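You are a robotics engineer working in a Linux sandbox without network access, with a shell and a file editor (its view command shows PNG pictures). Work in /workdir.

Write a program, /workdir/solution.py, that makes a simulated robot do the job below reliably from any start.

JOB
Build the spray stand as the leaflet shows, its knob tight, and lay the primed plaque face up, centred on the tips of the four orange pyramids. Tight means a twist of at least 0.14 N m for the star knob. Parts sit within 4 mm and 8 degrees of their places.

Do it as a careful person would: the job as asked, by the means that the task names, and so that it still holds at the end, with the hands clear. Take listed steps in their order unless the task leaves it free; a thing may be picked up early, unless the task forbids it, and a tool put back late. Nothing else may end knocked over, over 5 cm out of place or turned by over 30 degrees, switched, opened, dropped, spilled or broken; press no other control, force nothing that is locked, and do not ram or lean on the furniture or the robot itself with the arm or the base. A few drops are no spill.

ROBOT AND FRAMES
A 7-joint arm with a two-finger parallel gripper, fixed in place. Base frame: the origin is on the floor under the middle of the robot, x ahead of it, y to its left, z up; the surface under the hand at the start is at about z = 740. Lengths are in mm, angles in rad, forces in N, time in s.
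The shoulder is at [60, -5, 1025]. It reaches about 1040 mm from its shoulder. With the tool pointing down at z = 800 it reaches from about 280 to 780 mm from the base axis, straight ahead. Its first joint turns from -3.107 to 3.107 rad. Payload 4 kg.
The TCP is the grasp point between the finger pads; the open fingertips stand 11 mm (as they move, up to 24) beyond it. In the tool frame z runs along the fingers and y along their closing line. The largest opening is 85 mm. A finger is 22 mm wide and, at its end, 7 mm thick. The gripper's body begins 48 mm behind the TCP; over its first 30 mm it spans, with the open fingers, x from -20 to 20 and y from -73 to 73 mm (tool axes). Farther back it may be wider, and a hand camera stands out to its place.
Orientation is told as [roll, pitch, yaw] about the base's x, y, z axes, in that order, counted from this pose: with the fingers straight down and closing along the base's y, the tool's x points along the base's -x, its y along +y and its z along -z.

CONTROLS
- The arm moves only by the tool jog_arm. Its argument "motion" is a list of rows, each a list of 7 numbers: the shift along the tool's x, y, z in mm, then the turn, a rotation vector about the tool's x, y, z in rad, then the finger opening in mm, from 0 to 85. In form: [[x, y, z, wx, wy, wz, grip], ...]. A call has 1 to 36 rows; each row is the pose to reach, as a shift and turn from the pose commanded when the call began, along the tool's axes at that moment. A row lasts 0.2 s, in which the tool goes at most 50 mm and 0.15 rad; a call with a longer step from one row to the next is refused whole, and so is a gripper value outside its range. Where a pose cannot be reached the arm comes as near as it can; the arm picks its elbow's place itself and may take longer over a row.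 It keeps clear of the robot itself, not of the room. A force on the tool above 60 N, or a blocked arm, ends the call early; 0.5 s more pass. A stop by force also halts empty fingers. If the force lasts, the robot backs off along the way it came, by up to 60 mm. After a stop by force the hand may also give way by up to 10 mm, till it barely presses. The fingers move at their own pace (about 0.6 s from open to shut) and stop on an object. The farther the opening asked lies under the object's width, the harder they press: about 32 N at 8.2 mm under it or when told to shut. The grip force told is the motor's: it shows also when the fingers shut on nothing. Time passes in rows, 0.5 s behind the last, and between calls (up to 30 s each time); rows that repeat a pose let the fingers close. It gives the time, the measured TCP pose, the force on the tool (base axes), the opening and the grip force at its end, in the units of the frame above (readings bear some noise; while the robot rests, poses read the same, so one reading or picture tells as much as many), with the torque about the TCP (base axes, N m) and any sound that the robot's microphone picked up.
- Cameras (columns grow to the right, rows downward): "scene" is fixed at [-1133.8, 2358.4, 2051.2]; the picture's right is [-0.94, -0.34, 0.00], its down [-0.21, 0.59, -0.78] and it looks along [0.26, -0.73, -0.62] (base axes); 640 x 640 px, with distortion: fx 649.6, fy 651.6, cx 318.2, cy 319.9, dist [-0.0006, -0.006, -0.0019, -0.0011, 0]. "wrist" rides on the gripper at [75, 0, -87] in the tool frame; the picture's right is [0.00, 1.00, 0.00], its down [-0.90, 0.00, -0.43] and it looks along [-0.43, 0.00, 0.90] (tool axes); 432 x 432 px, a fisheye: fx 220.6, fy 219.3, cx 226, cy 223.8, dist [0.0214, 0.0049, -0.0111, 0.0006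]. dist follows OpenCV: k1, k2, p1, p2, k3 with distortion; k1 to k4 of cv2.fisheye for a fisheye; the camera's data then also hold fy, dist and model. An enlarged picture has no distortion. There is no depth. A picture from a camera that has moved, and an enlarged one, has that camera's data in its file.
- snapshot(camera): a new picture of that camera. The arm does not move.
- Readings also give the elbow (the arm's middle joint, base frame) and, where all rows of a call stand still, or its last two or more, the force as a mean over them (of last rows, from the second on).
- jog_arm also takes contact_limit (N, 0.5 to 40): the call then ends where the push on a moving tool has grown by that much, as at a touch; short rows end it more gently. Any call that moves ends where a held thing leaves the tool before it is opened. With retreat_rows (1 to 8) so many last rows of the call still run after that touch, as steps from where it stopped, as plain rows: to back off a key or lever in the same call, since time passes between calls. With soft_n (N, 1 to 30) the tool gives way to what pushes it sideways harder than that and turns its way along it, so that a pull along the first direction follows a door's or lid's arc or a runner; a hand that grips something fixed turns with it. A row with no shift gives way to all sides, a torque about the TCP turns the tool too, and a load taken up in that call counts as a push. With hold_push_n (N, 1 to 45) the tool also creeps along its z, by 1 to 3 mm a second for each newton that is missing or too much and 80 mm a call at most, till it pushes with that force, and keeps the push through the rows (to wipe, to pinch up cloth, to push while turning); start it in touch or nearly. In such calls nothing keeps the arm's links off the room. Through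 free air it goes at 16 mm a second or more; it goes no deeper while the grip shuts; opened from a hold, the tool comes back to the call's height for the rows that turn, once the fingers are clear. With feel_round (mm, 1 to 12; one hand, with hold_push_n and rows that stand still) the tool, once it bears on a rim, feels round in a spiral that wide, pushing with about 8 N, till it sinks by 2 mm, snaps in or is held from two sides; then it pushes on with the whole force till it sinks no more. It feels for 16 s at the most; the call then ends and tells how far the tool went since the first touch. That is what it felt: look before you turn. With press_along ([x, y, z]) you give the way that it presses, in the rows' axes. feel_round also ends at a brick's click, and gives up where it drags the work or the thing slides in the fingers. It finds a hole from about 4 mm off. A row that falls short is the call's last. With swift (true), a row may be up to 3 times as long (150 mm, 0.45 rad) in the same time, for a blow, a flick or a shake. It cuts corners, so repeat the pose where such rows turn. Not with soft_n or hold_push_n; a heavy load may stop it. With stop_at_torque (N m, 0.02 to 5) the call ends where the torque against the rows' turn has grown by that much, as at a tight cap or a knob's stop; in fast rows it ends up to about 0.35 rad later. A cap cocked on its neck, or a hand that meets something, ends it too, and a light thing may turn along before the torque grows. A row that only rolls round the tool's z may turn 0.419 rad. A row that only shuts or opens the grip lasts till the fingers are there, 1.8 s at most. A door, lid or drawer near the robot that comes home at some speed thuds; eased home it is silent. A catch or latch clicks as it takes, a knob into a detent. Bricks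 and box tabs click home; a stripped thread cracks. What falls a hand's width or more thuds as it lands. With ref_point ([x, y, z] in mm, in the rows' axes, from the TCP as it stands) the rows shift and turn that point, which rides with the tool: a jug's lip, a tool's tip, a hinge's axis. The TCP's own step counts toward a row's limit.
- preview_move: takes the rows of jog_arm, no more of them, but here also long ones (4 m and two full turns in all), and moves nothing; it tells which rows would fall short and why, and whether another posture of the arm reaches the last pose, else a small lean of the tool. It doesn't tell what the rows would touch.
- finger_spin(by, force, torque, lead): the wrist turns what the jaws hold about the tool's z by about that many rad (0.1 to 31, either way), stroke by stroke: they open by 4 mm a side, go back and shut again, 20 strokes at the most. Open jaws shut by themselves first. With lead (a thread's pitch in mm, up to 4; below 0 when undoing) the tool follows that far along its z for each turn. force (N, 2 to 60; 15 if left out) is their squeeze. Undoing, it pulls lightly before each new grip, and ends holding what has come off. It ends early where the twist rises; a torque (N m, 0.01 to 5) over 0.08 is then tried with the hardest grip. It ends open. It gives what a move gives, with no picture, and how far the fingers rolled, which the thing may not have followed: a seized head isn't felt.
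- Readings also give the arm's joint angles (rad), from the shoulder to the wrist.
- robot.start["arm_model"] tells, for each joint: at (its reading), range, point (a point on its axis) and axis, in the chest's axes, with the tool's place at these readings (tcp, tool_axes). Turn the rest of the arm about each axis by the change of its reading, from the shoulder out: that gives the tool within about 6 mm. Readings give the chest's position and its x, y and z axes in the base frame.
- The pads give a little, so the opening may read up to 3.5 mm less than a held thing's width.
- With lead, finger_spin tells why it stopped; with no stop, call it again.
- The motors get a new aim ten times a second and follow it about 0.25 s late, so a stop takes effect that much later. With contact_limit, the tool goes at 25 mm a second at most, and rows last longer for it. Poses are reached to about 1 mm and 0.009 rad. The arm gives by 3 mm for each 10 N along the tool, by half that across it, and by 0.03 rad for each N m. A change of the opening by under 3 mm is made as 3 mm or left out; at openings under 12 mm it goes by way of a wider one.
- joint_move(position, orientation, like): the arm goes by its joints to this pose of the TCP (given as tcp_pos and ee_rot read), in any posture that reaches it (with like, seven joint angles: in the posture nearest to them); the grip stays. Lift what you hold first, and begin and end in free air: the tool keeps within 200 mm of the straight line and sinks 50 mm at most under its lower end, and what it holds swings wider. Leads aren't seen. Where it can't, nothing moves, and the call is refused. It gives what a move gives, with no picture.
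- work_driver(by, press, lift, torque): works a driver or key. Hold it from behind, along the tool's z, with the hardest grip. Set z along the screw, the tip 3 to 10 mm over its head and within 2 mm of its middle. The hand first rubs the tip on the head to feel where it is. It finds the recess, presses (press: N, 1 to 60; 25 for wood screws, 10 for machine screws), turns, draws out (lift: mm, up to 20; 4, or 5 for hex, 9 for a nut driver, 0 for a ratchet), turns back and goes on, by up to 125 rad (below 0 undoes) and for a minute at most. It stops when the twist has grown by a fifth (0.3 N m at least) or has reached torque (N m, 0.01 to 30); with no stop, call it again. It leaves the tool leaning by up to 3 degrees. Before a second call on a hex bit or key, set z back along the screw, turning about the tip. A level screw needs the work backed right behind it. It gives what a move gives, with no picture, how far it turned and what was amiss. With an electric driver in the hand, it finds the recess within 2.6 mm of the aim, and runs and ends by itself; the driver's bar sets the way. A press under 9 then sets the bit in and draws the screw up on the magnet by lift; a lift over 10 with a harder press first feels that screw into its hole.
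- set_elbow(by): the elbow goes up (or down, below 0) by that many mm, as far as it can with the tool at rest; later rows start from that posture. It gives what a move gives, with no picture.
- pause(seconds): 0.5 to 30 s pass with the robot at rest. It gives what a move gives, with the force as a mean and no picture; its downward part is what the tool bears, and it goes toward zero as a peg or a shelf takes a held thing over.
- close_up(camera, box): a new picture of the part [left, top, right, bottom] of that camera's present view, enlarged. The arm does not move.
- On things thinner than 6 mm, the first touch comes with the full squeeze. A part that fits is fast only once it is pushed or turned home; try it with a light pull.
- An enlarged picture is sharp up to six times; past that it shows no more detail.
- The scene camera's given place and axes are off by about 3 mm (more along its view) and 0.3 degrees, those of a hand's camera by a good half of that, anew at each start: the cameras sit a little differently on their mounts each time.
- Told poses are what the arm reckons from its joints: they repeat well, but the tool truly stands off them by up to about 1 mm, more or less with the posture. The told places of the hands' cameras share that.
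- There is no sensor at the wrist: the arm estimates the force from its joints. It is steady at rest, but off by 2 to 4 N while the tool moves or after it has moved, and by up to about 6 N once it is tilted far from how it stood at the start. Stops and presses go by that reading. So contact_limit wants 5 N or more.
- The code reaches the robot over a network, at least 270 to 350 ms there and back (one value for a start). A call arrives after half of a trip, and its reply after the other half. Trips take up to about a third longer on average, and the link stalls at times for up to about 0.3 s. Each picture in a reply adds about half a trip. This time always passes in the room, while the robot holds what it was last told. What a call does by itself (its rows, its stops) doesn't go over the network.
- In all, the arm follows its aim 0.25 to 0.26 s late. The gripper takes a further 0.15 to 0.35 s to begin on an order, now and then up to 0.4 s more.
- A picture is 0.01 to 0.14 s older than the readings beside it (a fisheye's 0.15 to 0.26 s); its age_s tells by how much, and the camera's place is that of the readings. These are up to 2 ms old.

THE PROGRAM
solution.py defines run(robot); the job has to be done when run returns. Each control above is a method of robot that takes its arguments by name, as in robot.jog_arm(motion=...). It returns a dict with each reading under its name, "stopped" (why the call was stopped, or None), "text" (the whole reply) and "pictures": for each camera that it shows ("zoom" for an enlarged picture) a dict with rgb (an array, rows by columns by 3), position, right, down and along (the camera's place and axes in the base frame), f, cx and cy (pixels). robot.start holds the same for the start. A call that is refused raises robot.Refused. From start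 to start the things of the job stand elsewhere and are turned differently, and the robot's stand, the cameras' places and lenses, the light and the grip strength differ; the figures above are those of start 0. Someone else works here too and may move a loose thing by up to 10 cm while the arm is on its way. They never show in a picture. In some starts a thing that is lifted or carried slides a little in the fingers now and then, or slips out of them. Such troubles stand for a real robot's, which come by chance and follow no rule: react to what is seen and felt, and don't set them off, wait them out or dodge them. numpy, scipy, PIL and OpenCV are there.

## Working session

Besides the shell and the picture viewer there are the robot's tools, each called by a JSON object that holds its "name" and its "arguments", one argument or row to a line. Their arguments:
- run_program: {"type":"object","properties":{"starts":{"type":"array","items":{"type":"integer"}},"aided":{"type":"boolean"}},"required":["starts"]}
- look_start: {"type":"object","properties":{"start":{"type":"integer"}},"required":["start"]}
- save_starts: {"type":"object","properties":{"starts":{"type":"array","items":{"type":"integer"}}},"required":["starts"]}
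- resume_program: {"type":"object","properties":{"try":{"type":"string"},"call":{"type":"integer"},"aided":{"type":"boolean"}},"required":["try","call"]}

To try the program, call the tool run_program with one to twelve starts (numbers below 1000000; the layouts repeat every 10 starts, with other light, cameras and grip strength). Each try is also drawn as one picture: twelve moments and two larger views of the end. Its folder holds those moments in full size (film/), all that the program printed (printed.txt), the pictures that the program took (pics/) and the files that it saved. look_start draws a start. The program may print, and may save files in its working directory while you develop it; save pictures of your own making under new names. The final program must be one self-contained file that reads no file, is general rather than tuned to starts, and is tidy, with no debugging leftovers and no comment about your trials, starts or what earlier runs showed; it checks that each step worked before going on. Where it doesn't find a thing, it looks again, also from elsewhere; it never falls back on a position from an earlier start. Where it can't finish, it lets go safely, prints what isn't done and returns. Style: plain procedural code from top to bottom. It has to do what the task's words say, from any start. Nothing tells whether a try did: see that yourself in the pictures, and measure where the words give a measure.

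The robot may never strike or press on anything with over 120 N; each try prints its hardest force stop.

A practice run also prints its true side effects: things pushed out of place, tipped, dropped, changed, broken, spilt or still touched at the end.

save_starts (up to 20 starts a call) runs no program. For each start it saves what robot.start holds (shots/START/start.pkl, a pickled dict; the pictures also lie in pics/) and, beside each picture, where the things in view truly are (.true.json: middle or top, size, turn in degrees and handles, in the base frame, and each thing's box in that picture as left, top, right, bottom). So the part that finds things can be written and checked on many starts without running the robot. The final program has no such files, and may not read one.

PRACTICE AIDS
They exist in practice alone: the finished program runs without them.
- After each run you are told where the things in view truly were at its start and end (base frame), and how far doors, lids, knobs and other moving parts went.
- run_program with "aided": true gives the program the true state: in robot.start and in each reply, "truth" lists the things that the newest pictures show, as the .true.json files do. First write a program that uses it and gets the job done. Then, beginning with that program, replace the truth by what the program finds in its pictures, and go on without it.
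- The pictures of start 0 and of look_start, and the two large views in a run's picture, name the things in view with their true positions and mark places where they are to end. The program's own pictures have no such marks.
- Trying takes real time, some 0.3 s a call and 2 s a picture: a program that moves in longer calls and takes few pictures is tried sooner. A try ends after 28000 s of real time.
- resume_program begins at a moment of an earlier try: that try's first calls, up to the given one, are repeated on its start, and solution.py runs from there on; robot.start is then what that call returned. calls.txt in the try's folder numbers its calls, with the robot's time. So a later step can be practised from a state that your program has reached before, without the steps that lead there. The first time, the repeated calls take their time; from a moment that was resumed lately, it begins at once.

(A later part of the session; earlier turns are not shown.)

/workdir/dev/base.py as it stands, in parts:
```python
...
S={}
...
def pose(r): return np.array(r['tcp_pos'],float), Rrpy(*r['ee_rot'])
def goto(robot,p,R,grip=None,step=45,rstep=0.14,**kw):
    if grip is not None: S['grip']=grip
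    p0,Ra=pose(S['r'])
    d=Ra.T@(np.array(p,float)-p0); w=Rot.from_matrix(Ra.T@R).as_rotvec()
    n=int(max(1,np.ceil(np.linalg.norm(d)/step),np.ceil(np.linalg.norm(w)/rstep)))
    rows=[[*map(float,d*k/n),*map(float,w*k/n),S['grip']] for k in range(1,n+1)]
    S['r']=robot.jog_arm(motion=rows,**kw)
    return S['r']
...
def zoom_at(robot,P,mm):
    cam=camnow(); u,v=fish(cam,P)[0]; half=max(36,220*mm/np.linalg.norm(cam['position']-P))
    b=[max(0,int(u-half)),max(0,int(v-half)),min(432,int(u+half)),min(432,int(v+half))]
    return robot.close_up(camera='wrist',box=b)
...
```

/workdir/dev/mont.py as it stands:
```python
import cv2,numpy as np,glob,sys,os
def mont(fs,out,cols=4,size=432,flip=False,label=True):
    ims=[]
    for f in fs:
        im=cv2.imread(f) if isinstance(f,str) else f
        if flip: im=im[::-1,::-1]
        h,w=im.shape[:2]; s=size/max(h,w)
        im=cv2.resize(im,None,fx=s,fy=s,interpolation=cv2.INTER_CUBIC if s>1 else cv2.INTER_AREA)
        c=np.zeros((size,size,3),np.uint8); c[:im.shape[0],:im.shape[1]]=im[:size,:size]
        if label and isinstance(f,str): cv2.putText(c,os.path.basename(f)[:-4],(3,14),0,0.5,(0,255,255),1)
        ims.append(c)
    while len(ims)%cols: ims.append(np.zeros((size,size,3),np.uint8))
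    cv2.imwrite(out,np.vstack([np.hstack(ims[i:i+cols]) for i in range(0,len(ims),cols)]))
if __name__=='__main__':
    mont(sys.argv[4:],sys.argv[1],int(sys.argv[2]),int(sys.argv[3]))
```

View /workdir/pics/a.png

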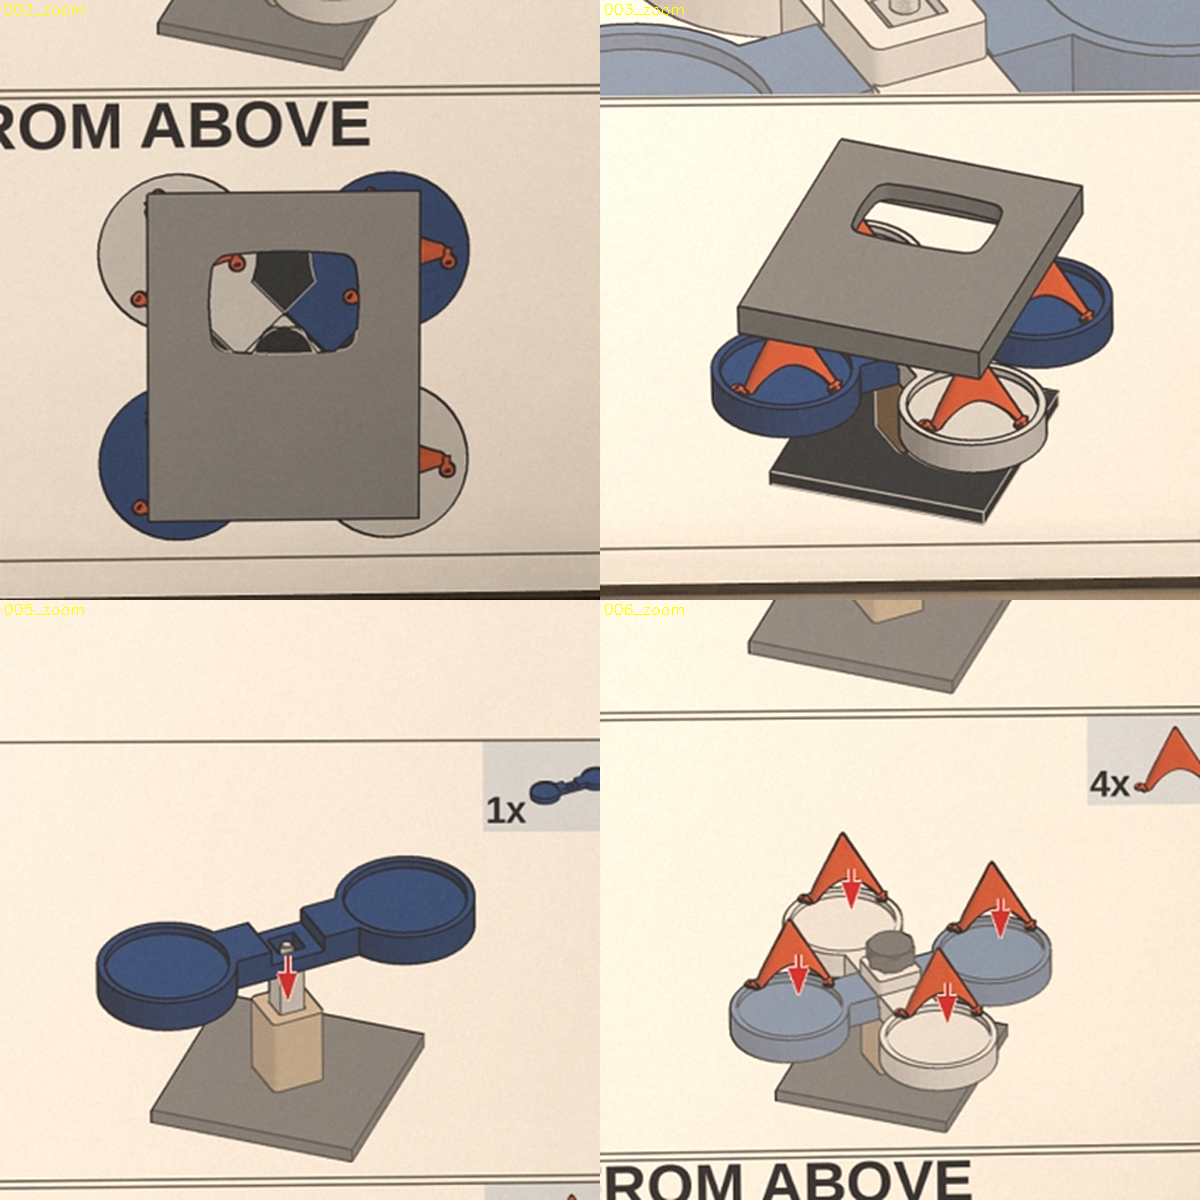

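View /workdir/pics/b.png

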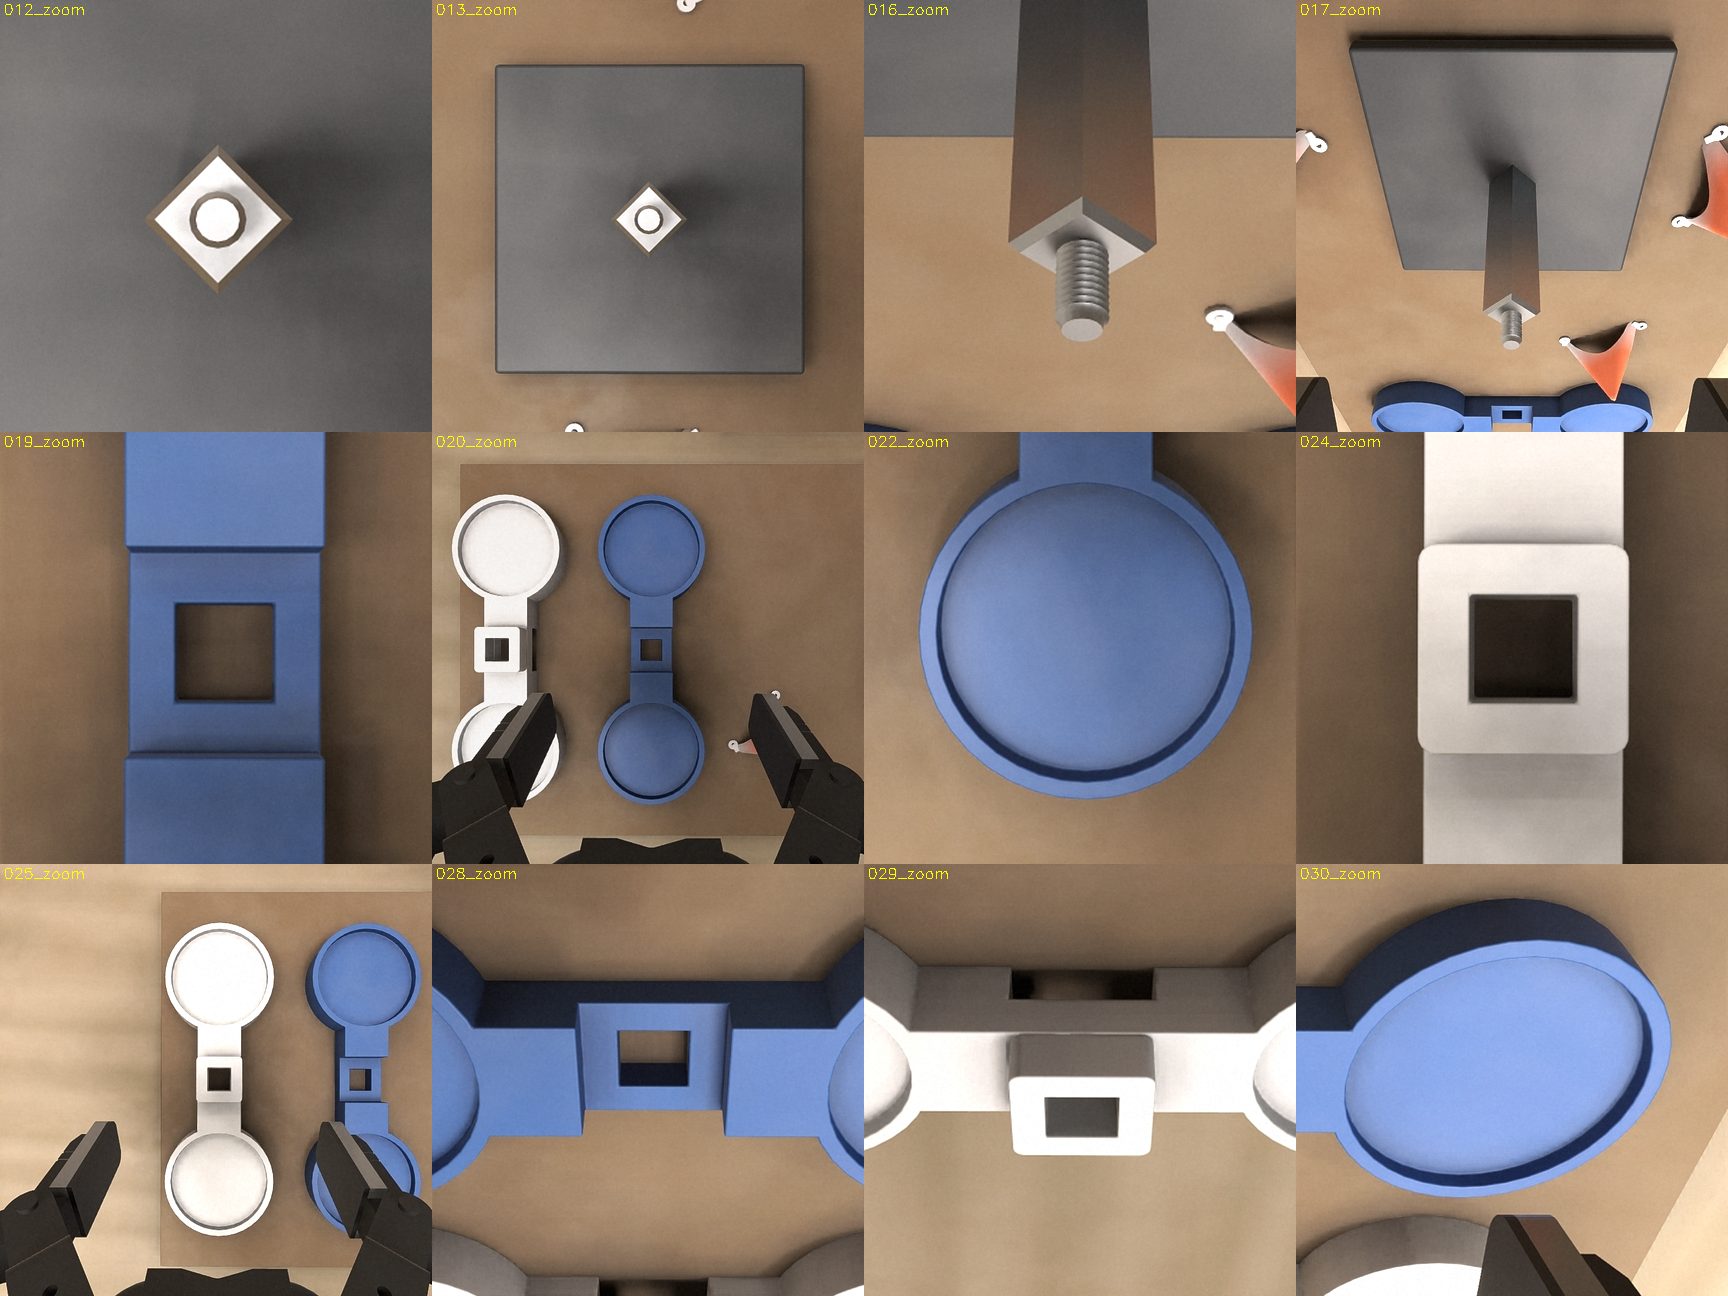

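View /workdir/pics/c.png

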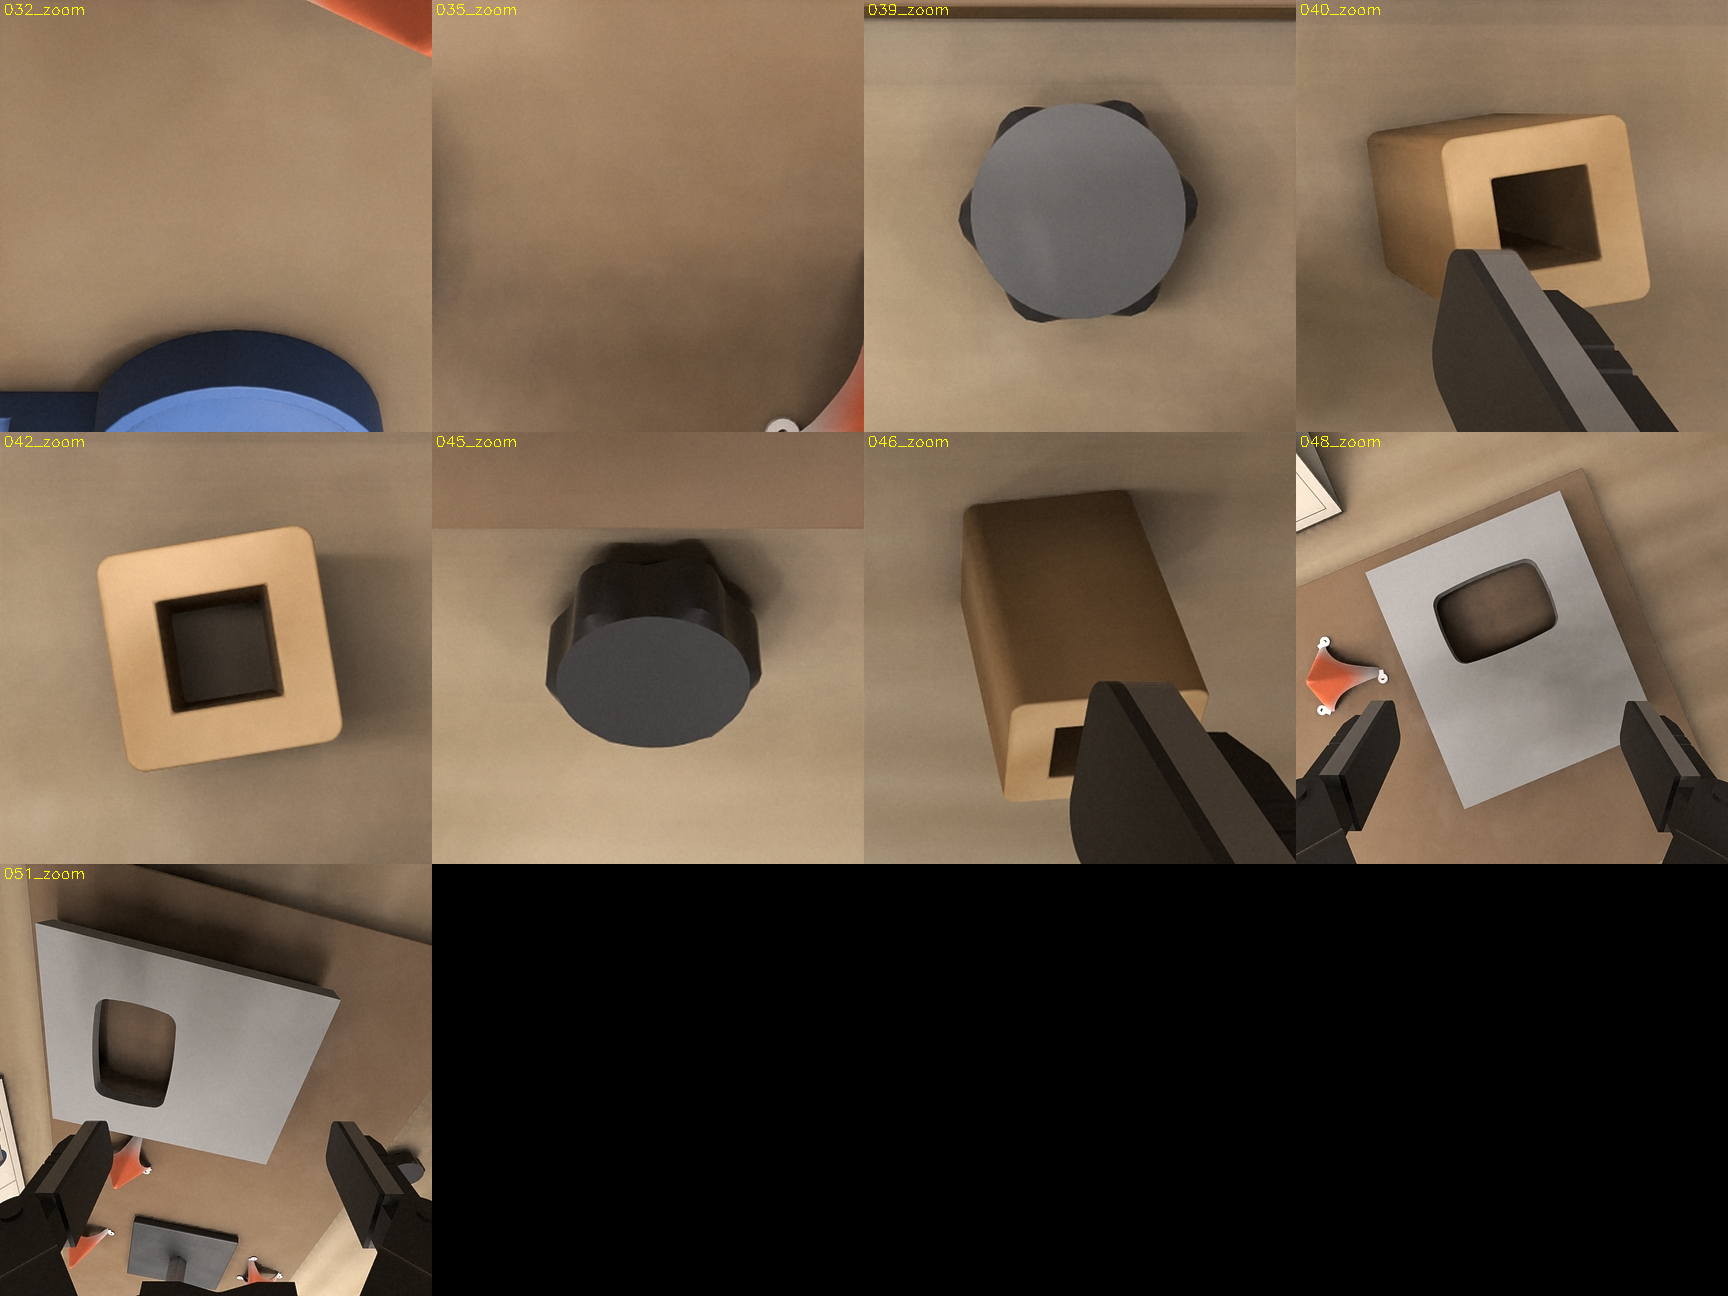

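```bash
cd /workdir; cat > dev/geo.py <<'EOF'
import numpy as np, cv2, json
def load(f):
    c=json.load(open(f.replace('.png','.json')))
    for k in ('position','right','down','along'): c[k]=np.array(c[k])
    c['rgb']=cv2.imread(f)[...,::-1].copy()
    return c
def ray(c,u,v):
    return c['along']+c['right']*(u-c['cx'])/c['f']+c['down']*(v-c['cy'])/c['f']
def onz(c,u,v,z):
    d=ray(c,u,v); return c['position']+d*(z-c['position'][2])/d[2]
def onplane(c,u,v,ax,val):
    d=ray(c,u,v); return c['position']+d*(val-c['position'][ax])/d[ax]
def tri(obs):
    A=np.zeros((3,3)); b=np.zeros(3)
    for c,u,v in obs:
        d=ray(c,u,v); d/=np.linalg.norm(d); M=np.eye(3)-np.outer(d,d); A+=M; b+=M@c['position']
    return np.linalg.solve(A,b)
EOF
python3 - <<'EOF'
import sys; sys.path.insert(0,'dev')
from geo import *
np.set_printoptions(precision=2,suppress=True)
L=lambda n: load(f'runs/005_start1/pics/{n:03d}_zoom.png')
c=L(12); print({k:v for k,v in c.items() if k!='rgb'})
a,b=L(12),L(16)
print('stud top',tri([(a,217.5,219),(b,218.5,328.5)]))
print('post corner',tri([(a,217.5,145),(b,1157-864,243)]),tri([(a,217.5,293),(b,1009-864,242)]),tri([(a,293,219),(b,218,197)]))
print('post corner top',tri([(a,282,219),(b,218,209)]))
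print('stud dia',onz(a,189,219,858),onz(a,246,219,858),onz(a,196,219,860),onz(a,239,219,860))
a,b=L(13),L(17)
print('foot',tri([(a,803-432,66),(b,1677-1296,52)]), tri([(a,803-432,372),(b,1350-1296,52)]), tri([(a,496-432,66),(b,1623-1296,269)]))
a,b=L(19),L(28)
print('blue',[onz(a,u,v-432,775) for u,v in [(125,500),(325,500),(225,546),(225,758)]])
print('bluehole',[onz(a,u,v-432,765) for u,v in [(174,602),(276,602),(276,704),(174,704)]])
a=L(22)
print('dish',[onz(a,u-864,v-432,775) for u,v in [(919,632),(1252,632),(936,632),(1236,632),(1085,798),(1085,782),(1085,483)]])
a=L(24)
print('white',[onz(a,u-1296,v-432,787) for u,v in [(1418,650),(1629,650),(1523,544),(1523,753),(1469,650),(1578,650),(1523,595),(1523,703)]])
a=L(42)
print('col',[onz(a,u,v-432,790) for u,v in [(154,601),(267,584),(284,696),(171,714)]])
a=L(39)
print('knob',[onz(a,u-864,v,758) for u,v in [(971,211),(1186,211)]],[onz(a,u-864,v,754) for u,v in [(959,218),(1197,205)]])
a=L(48)
print('plq',[onz(a,u-1296,v-432,794) for u,v in [(1365,573),(1560,491),(1464,809),(1433,600),(1465,663),(1557,620),(1530,559),(1443,633),(1551,588),(1482,569),(1512,651)]])
EOF
python3 dev/mont.py pics/a.png 2 864 runs/005_start1/pics/0{16,29,30,45}_zoom.png
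```

```text
{'position': array([ 627.7,  -49.5, 1040.7]), 'right': array([-0., -1., -0.]), 'down': array([-1.,  0.,  0.]), 'along': array([-0.,  0., -1.]), 'f': 1293.8, 'cx': 209.7, 'cy': 220.7, 'age_s': 0.204}
stud top [627.14 -49.78 860.73]
post corner [627.04 -51.09 847.68] [627.16 -51.05 847.56] [627.17 -61.19 845.4 ]
post corner top [627.17 -59.49 846.27]
stud dia [627.25 -45.75 858.  ] [627.24 -53.8  858.  ] [627.25 -46.77 860.  ] [627.24 -52.78 860.  ]
foot [ 630.29 -123.72  855.44] [ 623.72 -123.51  855.35] [625.95 -36.38 850.71]
blue [array([652.86, 221.82, 775.  ]), array([652.87, 187.79, 775.  ]), array([645.04, 204.82, 775.  ]), array([608.96, 204.83, 775.  ])]
bluehole [array([635.93, 213.87, 765.  ]), array([635.93, 195.72, 765.  ]), array([617.78, 195.73, 765.  ]), array([617.78, 213.88, 765.  ])]
dish [array([546.46, 247.72, 775.  ]), array([546.27, 162.71, 775.  ]), array([546.45, 243.38, 775.  ]), array([546.28, 166.8 , 775.  ]), array([503.94, 205.41, 775.  ]), array([508.03, 205.4 , 775.  ]), array([584.41, 205.34, 775.  ])]
white [array([626.93, 336.79, 787.  ]), array([626.95, 302.59, 787.  ]), array([644.12, 319.78, 787.  ]), array([610.24, 319.77, 787.  ]), array([626.94, 328.53, 787.  ]), array([626.94, 310.86, 787.  ]), array([635.85, 319.78, 787.  ]), array([618.35, 319.77, 787.  ])]
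col [array([ 423.58, -343.38,  790.  ]), array([ 426.08, -360.94,  790.  ]), array([ 408.68, -363.44,  790.  ]), array([ 406.02, -345.89,  790.  ])]
knob [array([ 436.19, -260.84,  758.  ]), array([ 436.2 , -293.04,  758.  ])] [array([ 435.13, -258.67,  754.  ]), array([ 437.14, -295.06,  754.  ])]
plq [array([ 760.52, -286.85,  794.  ]), array([ 760.37, -433.24,  794.  ]), array([ 582.91, -286.34,  794.  ]), array([ 725.06, -322.98,  794.  ]), array([ 676.23, -326.45,  794.  ]), array([ 678.96, -396.82,  794.  ]), array([ 725.14, -395.92,  794.  ]), array([ 701.31, -320.48,  794.  ]), array([ 701.  , -401.56,  794.  ]), array([ 731.65, -362.6 ,  794.  ]), array([ 671.25, -359.73,  794.  ])]
```

View /workdir/pics/a.png

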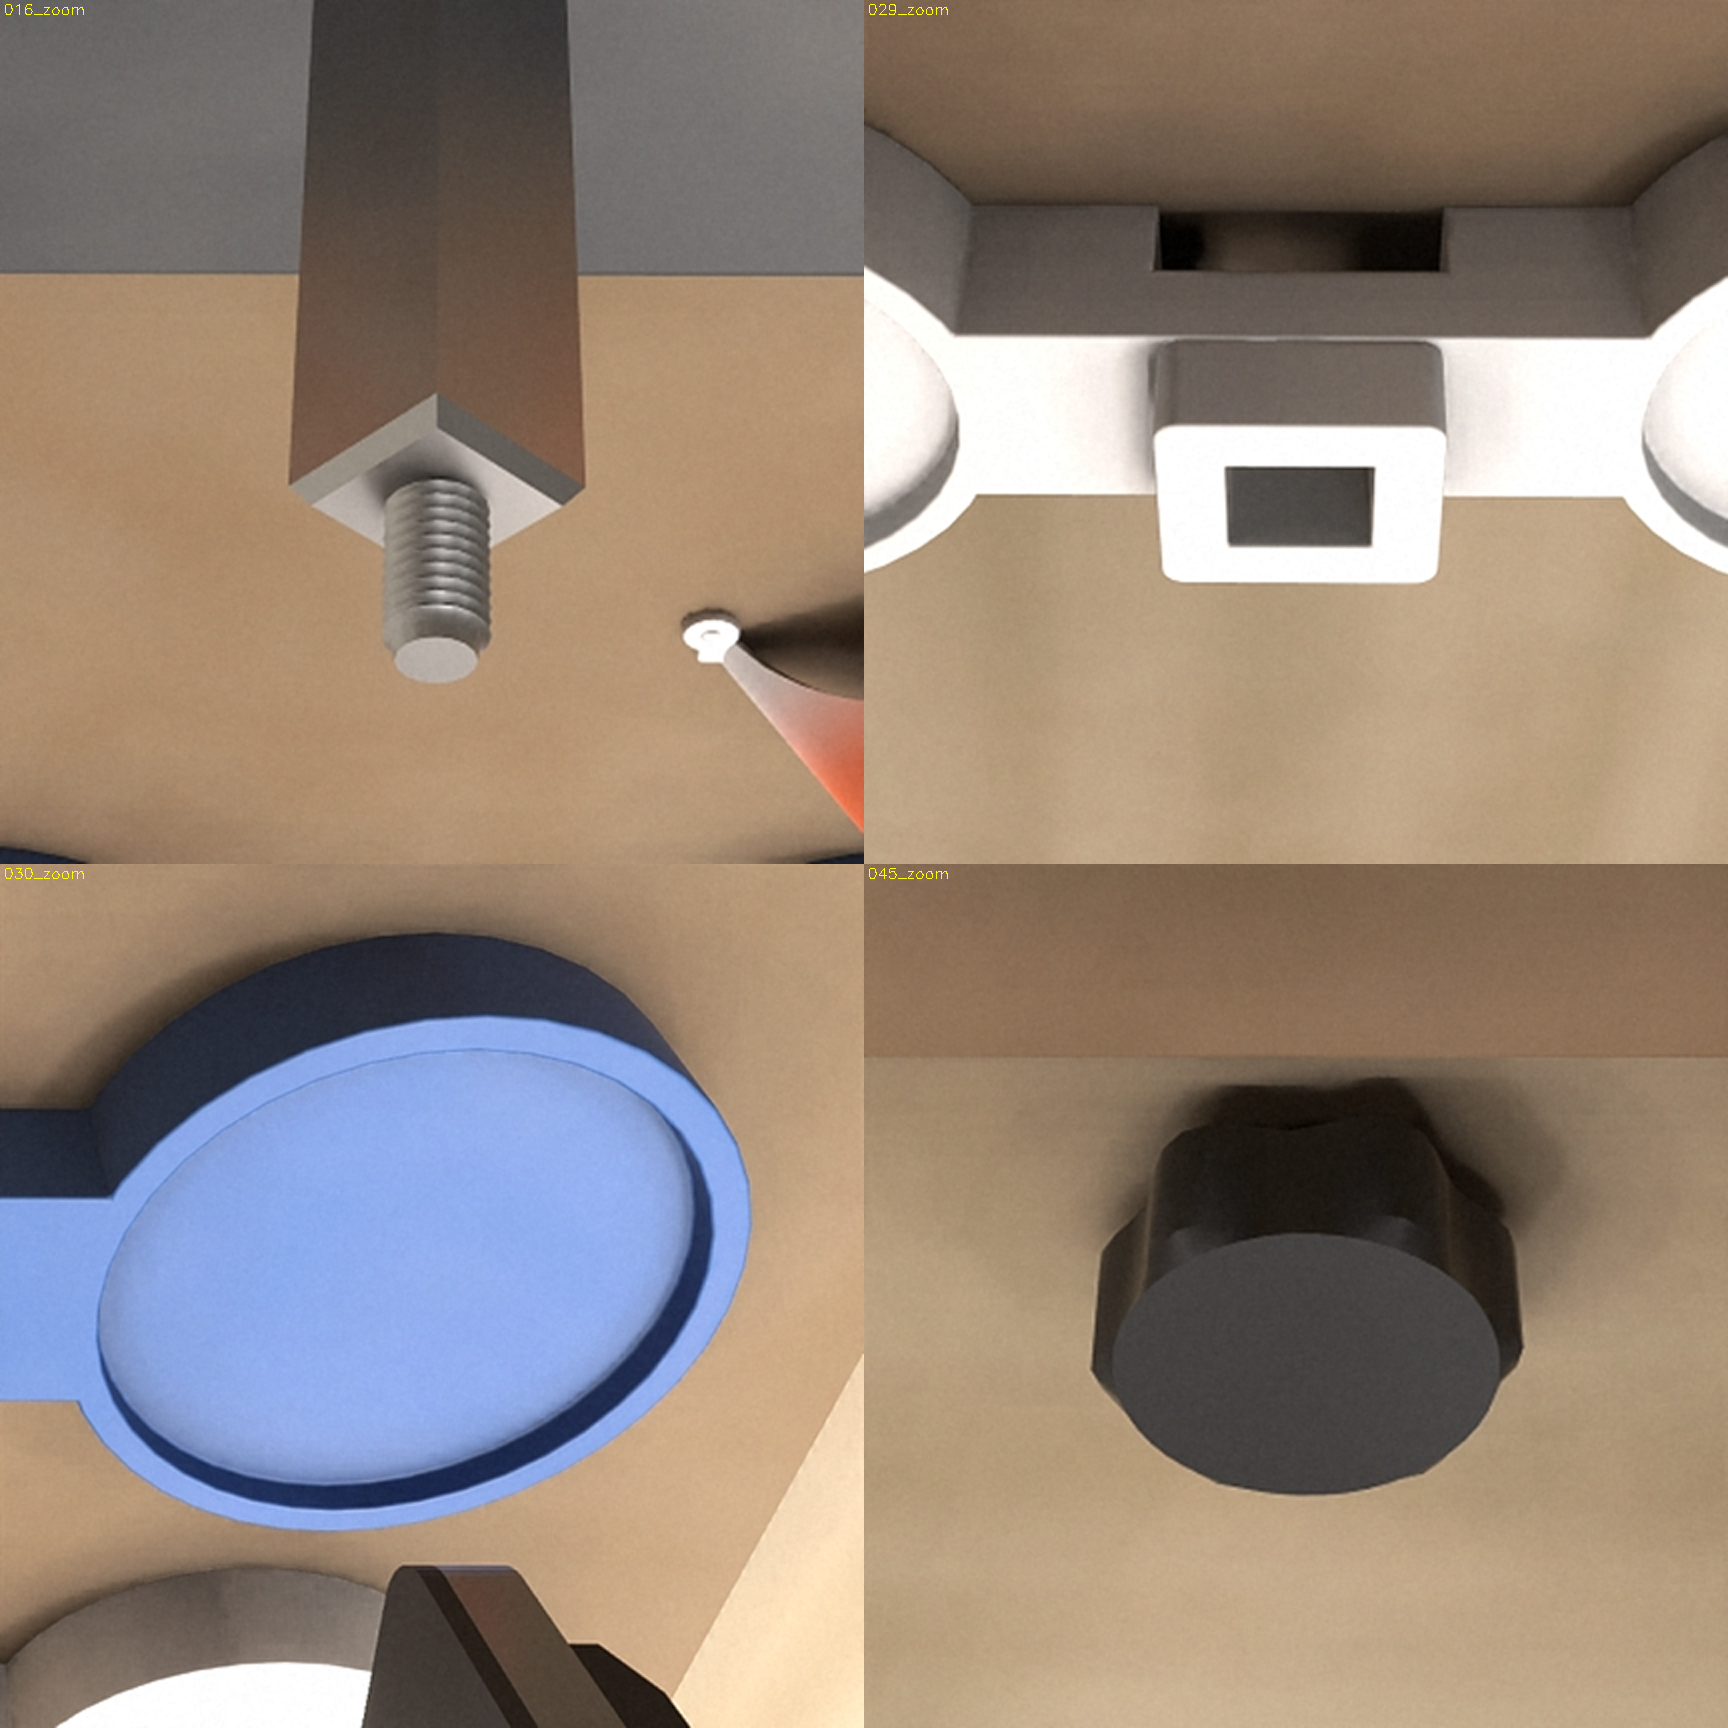

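```bash
cd /workdir; cat >> dev/base.py <<'EOF'
def say(tag):
    r=S['r']; print(tag,r['clock'],r['tcp_pos'],r['ee_rot'],'F',r['wrist_force'],'M',r['moment'],'gap',r['finger_gap'],r['finger_force'],r['stopped'],[l for l in r['text'].split('\n') if not l.startswith(('clock','tcp_pos','ee_rot','wrist_f','moment','finger_','joint','elbow','chest'))])
def Rh(head,tilt=0):
    # head: direction of the tool's x; tilt>0: fingers point toward head
    return Rot.from_euler('z',head).as_matrix()@Rot.from_euler('y',-tilt).as_matrix()@np.diag([1.,-1,-1])
def grip(robot,g):
    S['grip']=g; S['r']=robot.jog_arm(motion=[[0,0,0,0,0,0,g]]*2); say('grip')
def fine(robot,p,R,n=2):
    goto(robot,p,R); say('go')
    for i in range(n): goto(robot,p,R); say('  fine')
def inhand(robot,P=(0,0,20),mm=50):
    p,R=pose(S['r']); return zoom_at(robot,p+R@np.array(P,float),mm)
EOF
cat dev/base.py > solution.py; cat >> solution.py <<'EOF'
def run(robot):
    S['r']=robot.start; S['grip']=85
    pi=np.pi; d=np.radians
    S['r']=r=robot.joint_move(position=[450,-300,950],orientation=[0,0,np.pi],like=[-0.6,0.5,0,1.4,0,1.2,0.6])
    R=Rh(d(9))
    fine(robot,[416,-354,850],R)
    inhand(robot,(0,0,0),75)
    grip(robot,60); inhand(robot,(0,0,0),75)
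    goto(robot,[416,-354,797],R,contact_limit=8); say('down')
    grip(robot,0)
    goto(robot,[416,-354,950],R); say('up')
    inhand(robot); robot.snapshot(camera='wrist')
    R=Rh(d(-45))
    goto(robot,[627,-50,950],R)
    fine(robot,[627,-50,920],R); inhand(robot,(0,0,50),60)
    goto(robot,[627,-50,895],R,contact_limit=8); say('ins')
    goto(robot,[627,-50,818],R,contact_limit=8); say('ins')
    grip(robot,55)
    goto(robot,[627,-50,930],R); say('up'); inhand(robot,(0,0,110),70)
    # blue
    R=Rh(0)
    goto(robot,[627,205,930],R,grip=60)
    fine(robot,[627,205,830],R,1)
    goto(robot,[627,205,781],R,contact_limit=8); say('down')
    grip(robot,0)
    goto(robot,[627,205,920],R); say('up')
    inhand(robot); robot.snapshot(camera='wrist')
    R=Rh(d(-45))
    goto(robot,[627,-50,920],R)
    fine(robot,[627,-50,895],R); inhand(robot,(0,0,20),60)
    goto(robot,[627,-50,836],R,contact_limit=8); say('ins')
    grip(robot,55)
    goto(robot,[627,-50,930],R); say('up'); inhand(robot,(0,0,110),130)
    # white
    R=Rh(0)
    goto(robot,[627,320,930],R,grip=60)
    fine(robot,[627,320,850],R,1)
    goto(robot,[627,320,801],R,contact_limit=8); say('down')
    grip(robot,0)
    goto(robot,[600,300,930],R); say('up')
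    inhand(robot); robot.snapshot(camera='wrist')
    R=Rh(d(45))
    goto(robot,[627,-50,930],R)
    fine(robot,[627,-50,915],R); inhand(robot,(0,0,20),60)
    goto(robot,[627,-50,856],R,contact_limit=8); say('ins')
    grip(robot,55)
    goto(robot,[627,-50,950],R); say('up'); inhand(robot,(0,0,110),130)
    # knob
    R=Rh(d(5))
    goto(robot,[436,-277,950],R,grip=60)
    fine(robot,[436,-277,820],R,1); inhand(robot,(0,0,70),40)
    goto(robot,[436,-277,768],R,contact_limit=8); say('down')
    grip(robot,0)
    goto(robot,[436,-277,920],R); say('up')
    inhand(robot,mm=35); robot.snapshot(camera='wrist')
    goto(robot,[627,-50,920],R)
    fine(robot,[627,-50,898],R); inhand(robot,(0,0,30),35)
    goto(robot,[627,-50,875],R,contact_limit=6); say('ins'); inhand(robot,(0,0,30),35)
    for i in range(4):
        S['r']=robot.finger_spin(by=25,force=15,torque=0.25,lead=1.25); say('spin'); inhand(robot,(0,0,30),35)
EOF
```

```text
(no output)
```

{"name": "run_program", "arguments": {
  "starts": [1]
}}

```text
start 1: the program ran to its end; ended at 313 s after 80 calls; force stops 0; side effects: none; picture: runs/006_start1/film.png
truly, at the start (base frame, mm): square column middle [416.0, -354.0, 765.0], turned -171.0 degrees; blue cross arm middle [627.0, 205.0, 765.0], turned 0.0 degrees; white cross arm middle [627.0, 320.0, 771.0], turned 0.0 degrees; orange pyramid middle [552.0, 108.0, 778.0], turned 120.0 degrees; orange pyramid middle [512.0, -47.0, 778.0], turned -174.0 degrees; orange pyramid middle [709.0, -222.0, 778.0], turned 15.0 degrees; orange pyramid middle [747.0, -63.0, 778.0], turned -157.0 degrees; primed plaque middle [672.0, -360.0, 784.0], turned -90.0 degrees; star knob middle [436.0, -277.0, 749.0], turned 95.0 degrees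; stand foot middle [627.0, -50.0, 807.0], turned -90.0 degrees; spray kit board middle [627.0, -50.0, 757.0], turned -90.0 degrees; spray stand leaflet middle [928.0, -61.0, 873.0], turned -89.0 degrees
truly, at the end (base frame, mm): square column middle [628.0, -50.0, 790.0], turned 135.0 degrees; blue cross arm middle [627.0, -50.0, 825.0], turned -45.0 degrees; white cross arm middle [627.0, -50.0, 831.0], turned 45.0 degrees; orange pyramid middle [552.0, 108.0, 778.0], turned 120.0 degrees; orange pyramid middle [512.0, -47.0, 778.0], turned -174.0 degrees; orange pyramid middle [709.0, -222.0, 778.0], turned 15.0 degrees; orange pyramid middle [747.0, -63.0, 778.0], turned -157.0 degrees; primed plaque middle [672.0, -360.0, 784.0], turned -90.0 degrees; star knob middle [627.0, -50.0, 856.0], turned 95.0 degrees; stand foot middle [627.0, -50.0, 807.0], turned -90.0 degrees; spray kit board middle [627.0, -50.0, 757.0], turned -90.0 degrees; spray stand leaflet middle [928.0, -61.0, 873.0], turned -89.0 degrees; brown carton back bottom flap middle [413.0, 35.0, 612.0], turned to 0.0 degrees (shut 90.0, open 0.0); award kit board middle [637.0, -50.0, 527.0], turned -90.0 degrees; packing board middle [507.0, -265.0, 607.0], turned -90.0 degrees; brown carton front bottom flap middle [413.0, 205.0, 602.0], turned to 0.0 degrees (shut 90.0, open 0.0)
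truly, parts that move: brown carton back bottom flap turns from 90 (shut) to 0 (open) degrees: 0 at the start, 0 to 0 on the way, 0 at the end; brown carton front bottom flap turns from 90 (shut) to 0 (open) degrees: 0 at the start, 0 to 0 on the way, 0 at the end; brown carton left bottom flap turns from 90 (shut) to 0 (open) degrees: 0 at the start, 0 to 0 on the way, 0 at the end
7.0, -49.5, 948.5] [0.0, -0.005, -2.356] F [0.2, -0.1, -1.2] M [-0.16, 0.01, 0.33] gap 55.4 0.1 None []
go 98.7 [436.2, -277.7, 819.2] [0.002, -0.002, -3.054] F [-0.6, 0.4, -0.4] M [-0.16, -0.37, 0.07] gap 60.4 0.1 None []
  fine 99.8 [435.7, -276.7, 820.4] [-0.005, -0.002, -3.053] F [-2.2, 1.4, -2.2] M [-0.22, -0.59, 0.09] gap 60.4 0.1 None []
down 104.0 [435.3, -277.6, 767.9] [0.004, 0.0, -3.053] F [-0.6, 0.5, -0.9] M [-0.18, -0.09, 0.08] gap 60.4 0.0 None []
grip 105.8 [435.6, -277.6, 768.9] [0.004, 0.0, -3.053] F [0.6, 1.0, 0.6] M [-0.21, 0.03, -0.05] gap 36.0 41.3 None ['mean force: [0.08, 1.01, -0.45]']
up 107.6 [435.5, -276.8, 920.2] [-0.002, 0.005, -3.054] F [0.0, -0.1, -2.0] M [0.09, -0.1, 0.05] gap 36.0 42.0 None []
go 112.0 [627.2, -50.4, 899.2] [-0.002, 0.004, -3.054] F [0.6, 0.0, -1.6] M [-0.18, -0.13, 0.29] gap 36.0 42.1 None []
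  fine 113.1 [626.5, -49.5, 897.1] [0.0, -0.007, -3.054] F [-0.3, 0.5, -1.9] M [-0.21, -0.23, 0.34] gap 36.0 42.4 None []
  fine 114.1 [626.4, -50.7, 898.7] [-0.001, 0.002, -3.055] F [0.2, -0.9, -0.2] M [0.05, -0.06, 0.18] gap 36.0 41.7 None []
ins 116.5 [626.3, -49.9, 883.8] [0.0, 0.002, -3.055] F [2.6, -0.2, 0.6] M [0.05, 0.14, 0.24] gap 36.0 41.9 stopped in row 1: the force on the tool changed by as much as was asked; the commanded pose now lies on the row's line, as far along as the tool got ["stopped in row 1: the force on the tool changed by as much as was asked; the commanded pose now lies on the row's line, as far along as the tool got"]
spin 181.8 [627.5, -49.7, 881.0] [-0.004, 0.0, -0.265] F [0.0, 1.4, -0.8] M [-0.43, -0.27, 0.15] gap 54.1 0.0 None ['mean force: [-0.02, 1.39, -0.92]', 'fingers rolled: 16.057', 'strokes: 6']
spin 243.0 [627.1, -50.2, 879.3] [0.014, -0.002, -0.266] F [0.5, 1.4, -0.7] M [-0.28, -0.21, 0.1] gap 54.1 0.0 None ['mean force: [0.44, 1.25, -0.68]', 'fingers rolled: 12.566', 'strokes: 5']
spin 299.9 [627.3, -49.4, 878.5] [-0.014, -0.012, 1.047] F [-2.3, 0.9, 0.3] M [-0.22, -0.47, 0.16] gap 53.5 0.2 the twist at the wrist rose to the torque asked for ['mean force: [-2.37, 0.97, 0.34]', 'fingers rolled: 8.762', 'strokes: 5', 'stopped: the twist at the wrist rose to the torque asked for']
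spin 312.5 [627.6, -49.1, 878.7] [-0.012, -0.012, 1.01] F [-0.9, 0.1, -1.5] M [-0.04, -0.16, 0.18] gap 51.5 0.0 the twist at the wrist rose to the torque asked for ['mean force: [-0.91, 0.24, -1.54]', 'fingers rolled: 0.035', 'strokes: 2', 'stopped: the twist at the wrist rose to the torque asked for']
```

```bash
cd /workdir; cut -c1-230 runs/006_start1/printed.txt | head -48; python3 dev/mont.py pics/a.png 5 380 $(ls runs/006_start1/pics/*.png | grep -v 000_)
```

```text
go 12.0 [417.0, -354.2, 849.4] [0.0, 0.007, -2.974] F [-0.1, 0.9, -2.0] M [-0.09, -0.08, 0.05] gap 85.1 0.0 None []
  fine 13.3 [415.1, -354.2, 849.8] [0.004, -0.004, -2.984] F [0.2, -0.2, -2.3] M [-0.05, -0.11, 0.03] gap 85.1 0.0 None []
  fine 14.3 [416.4, -354.4, 850.0] [-0.004, -0.003, -2.991] F [1.8, -1.0, -1.3] M [0.01, 0.09, 0.15] gap 85.1 0.1 None []
grip 16.5 [416.7, -354.0, 850.6] [-0.002, -0.002, -2.99] F [0.9, 0.1, -0.7] M [-0.13, -0.04, 0.1] gap 60.4 0.0 None ['mean force: [0.88, 0.06, -0.76]']
down 20.1 [414.9, -353.9, 796.7] [-0.002, -0.003, -2.991] F [2.0, 1.3, -0.7] M [-0.28, 0.36, 0.18] gap 60.4 0.1 None []
grip 22.3 [415.7, -353.5, 797.2] [0.0, -0.002, -2.984] F [-0.1, 2.0, -0.6] M [-0.49, -0.15, 0.09] gap 34.0 42.0 None ['mean force: [0.5, 1.73, -0.67]']
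up 24.2 [415.5, -354.1, 950.3] [-0.004, 0.003, -2.984] F [1.5, 1.3, -2.4] M [-0.24, 0.23, -0.08] gap 34.0 41.7 None []
go 29.1 [627.1, -50.5, 920.3] [-0.002, -0.007, 2.358] F [-0.9, 1.9, -1.7] M [-0.4, -0.17, 0.15] gap 34.0 41.9 None []
  fine 30.2 [626.8, -49.9, 920.0] [0.005, 0.002, 2.351] F [-0.5, 0.3, 0.2] M [-0.07, -0.3, 0.17] gap 34.0 41.8 None []
  fine 31.3 [626.8, -50.2, 920.0] [0.005, 0.0, 2.358] F [0.7, 0.6, 0.0] M [-0.18, -0.1, 0.1] gap 34.0 41.7 None []
ins 33.9 [627.5, -50.3, 901.4] [-0.007, -0.004, 2.358] F [-0.6, 2.4, 0.9] M [-0.42, -0.09, 0.23] gap 34.0 42.0 stopped in row 1: the force on the tool changed by as much as was asked; the commanded pose now lies on the row's line,
ins 38.2 [627.7, -49.6, 822.2] [0.0, 0.004, 2.358] F [-1.3, 1.8, 6.6] M [-0.3, 0.26, 0.17] gap 34.0 41.2 None []
grip 40.2 [627.5, -49.6, 822.3] [-0.004, 0.005, 2.358] F [-0.1, 1.3, 0.5] M [-0.33, -0.04, 0.18] gap 55.1 0.2 None ['mean force: [-0.16, 1.36, 0.51]']
up 41.7 [627.0, -49.4, 926.4] [0.003, 0.002, 2.358] F [-1.3, 0.3, -0.7] M [-0.17, -0.31, 0.05] gap 55.1 0.1 None []
go 45.8 [627.3, 205.0, 830.8] [-0.002, -0.002, -3.14] F [-0.1, 1.8, -0.7] M [-0.5, -0.29, 0.12] gap 60.4 0.1 None []
  fine 46.8 [626.8, 204.5, 829.0] [-0.002, 0.0, -3.14] F [1.3, 1.7, 0.0] M [-0.46, -0.05, 0.21] gap 60.4 0.1 None []
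down 49.6 [627.0, 205.5, 780.9] [-0.002, -0.002, -3.14] F [-0.5, -0.4, -1.0] M [-0.06, -0.2, 0.26] gap 60.1 0.1 None []
grip 51.8 [627.2, 205.2, 781.2] [-0.003, 0.005, -3.14] F [-1.2, 2.8, -0.6] M [-0.61, -0.31, 0.1] gap 34.0 41.4 None ['mean force: [-0.21, 1.33, -0.34]']
up 53.6 [626.9, 206.1, 919.9] [-0.002, -0.002, -3.142] F [0.3, 0.9, -0.8] M [-0.21, -0.13, 0.13] gap 34.0 42.5 None []
go 58.0 [627.3, -50.7, 895.6] [0.002, 0.005, 2.349] F [-0.5, -0.8, 0.2] M [-0.02, -0.14, 0.11] gap 34.0 41.5 None []
  fine 59.0 [626.8, -49.8, 895.0] [-0.002, -0.004, 2.358] F [-1.4, 0.0, -1.4] M [-0.14, -0.29, 0.14] gap 34.0 42.0 None []
  fine 60.1 [626.7, -49.8, 895.0] [-0.002, -0.004, 2.358] F [-1.4, 0.1, -1.4] M [-0.15, -0.28, 0.14] gap 34.0 42.0 None []
ins 64.2 [627.2, -50.3, 841.4] [0.003, 0.005, 2.358] F [-0.3, -0.6, 1.0] M [0.07, 0.12, 0.11] gap 34.0 42.0 stopped in row 2: the force on the tool changed by as much as was asked; the commanded pose now lies on the row's line, as
grip 65.8 [627.3, -50.3, 841.4] [0.003, 0.005, 2.358] F [0.4, -0.4, 0.6] M [0.07, 0.14, 0.11] gap 55.4 0.0 None ['mean force: [0.24, -0.47, 0.65]']
up 67.1 [626.9, -50.3, 929.8] [0.0, 0.0, 2.358] F [0.0, 2.2, -3.3] M [-0.15, -0.01, 0.12] gap 55.4 0.1 None []
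go 71.7 [627.9, 320.2, 850.4] [-0.002, 0.001, -3.142] F [-1.1, 0.6, -1.5] M [-0.2, -0.39, -0.05] gap 60.7 0.1 None []
  fine 72.8 [626.6, 319.7, 849.9] [-0.002, 0.001, -3.142] F [-0.8, 0.9, -0.7] M [-0.06, -0.34, 0.07] gap 60.4 0.1 None []
down 75.6 [627.0, 320.2, 800.8] [-0.002, 0.001, -3.142] F [-0.3, 2.5, -0.4] M [-0.39, -0.3, 0.2] gap 60.4 0.1 None []
grip 77.4 [626.9, 320.1, 800.7] [-0.002, 0.001, -3.142] F [0.0, 1.5, 0.4] M [-0.42, -0.05, 0.17] gap 34.0 41.9 None ['mean force: [-0.38, 2.06, -0.37]']
up 79.0 [599.6, 300.6, 930.7] [-0.002, 0.001, -3.142] F [-0.2, 0.0, -2.2] M [-0.04, -0.19, 0.06] gap 34.0 42.0 None []
go 83.7 [627.1, -50.6, 917.0] [0.009, 0.002, -2.347] F [-1.2, 2.3, -0.9] M [-0.35, -0.34, -0.01] gap 34.0 42.1 None []
  fine 84.7 [626.8, -49.8, 913.7] [-0.007, -0.002, -2.356] F [-1.3, 0.4, -3.1] M [-0.08, -0.4, 0.09] gap 34.0 42.0 None []
  fine 85.8 [627.2, -50.5, 915.7] [0.007, 0.002, -2.365] F [0.6, 0.4, -2.1] M [-0.1, 0.03, 0.11] gap 34.0 41.3 None []
ins 89.9 [627.0, -50.2, 860.8] [-0.004, 0.004, -2.356] F [-0.5, 0.6, 0.5] M [-0.09, -0.04, 0.31] gap 34.0 41.1 stopped in row 2: the force on the tool changed by as much as was asked; the commanded pose now lies on the row's line,
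grip 91.6 [627.0, -50.2, 860.8] [-0.004, 0.004, -2.356] F [-0.3, 0.3, 0.3] M [-0.06, -0.05, 0.3] gap 55.4 0.1 None ['mean force: [-0.32, 0.46, 0.34]']
up 93.6 [627.0, -49.5, 948.5] [0.0, -0.005, -2.356] F [0.2, -0.1, -1.2] M [-0.16, 0.01, 0.33] gap 55.4 0.1 None []
go 98.7 [436.2, -277.7, 819.2] [0.002, -0.002, -3.054] F [-0.6, 0.4, -0.4] M [-0.16, -0.37, 0.07] gap 60.4 0.1 None []
  fine 99.8 [435.7, -276.7, 820.4] [-0.005, -0.002, -3.053] F [-2.2, 1.4, -2.2] M [-0.22, -0.59, 0.09] gap 60.4 0.1 None []
down 104.0 [435.3, -277.6, 767.9] [0.004, 0.0, -3.053] F [-0.6, 0.5, -0.9] M [-0.18, -0.09, 0.08] gap 60.4 0.0 None []
grip 105.8 [435.6, -277.6, 768.9] [0.004, 0.0, -3.053] F [0.6, 1.0, 0.6] M [-0.21, 0.03, -0.05] gap 36.0 41.3 None ['mean force: [0.08, 1.01, -0.45]']
up 107.6 [435.5, -276.8, 920.2] [-0.002, 0.005, -3.054] F [0.0, -0.1, -2.0] M [0.09, -0.1, 0.05] gap 36.0 42.0 None []
go 112.0 [627.2, -50.4, 899.2] [-0.002, 0.004, -3.054] F [0.6, 0.0, -1.6] M [-0.18, -0.13, 0.29] gap 36.0 42.1 None []
  fine 113.1 [626.5, -49.5, 897.1] [0.0, -0.007, -3.054] F [-0.3, 0.5, -1.9] M [-0.21, -0.23, 0.34] gap 36.0 42.4 None []
  fine 114.1 [626.4, -50.7, 898.7] [-0.001, 0.002, -3.055] F [0.2, -0.9, -0.2] M [0.05, -0.06, 0.18] gap 36.0 41.7 None []
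ins 116.5 [626.3, -49.9, 883.8] [0.0, 0.002, -3.055] F [2.6, -0.2, 0.6] M [0.05, 0.14, 0.24] gap 36.0 41.9 stopped in row 1: the force on the tool changed by as much as was asked; the commanded pose now lies on the row's line, as 
spin 181.8 [627.5, -49.7, 881.0] [-0.004, 0.0, -0.265] F [0.0, 1.4, -0.8] M [-0.43, -0.27, 0.15] gap 54.1 0.0 None ['mean force: [-0.02, 1.39, -0.92]', 'fingers rolled: 16.057', 'strokes: 6']
spin 243.0 [627.1, -50.2, 879.3] [0.014, -0.002, -0.266] F [0.5, 1.4, -0.7] M [-0.28, -0.21, 0.1] gap 54.1 0.0 None ['mean force: [0.44, 1.25, -0.68]', 'fingers rolled: 12.566', 'strokes: 5']
spin 299.9 [627.3, -49.4, 878.5] [-0.014, -0.012, 1.047] F [-2.3, 0.9, 0.3] M [-0.22, -0.47, 0.16] gap 53.5 0.2 the twist at the wrist rose to the torque asked for ['mean force: [-2.37, 0.97, 0.34]', 'fingers rolled: 8.762', 'stro
```

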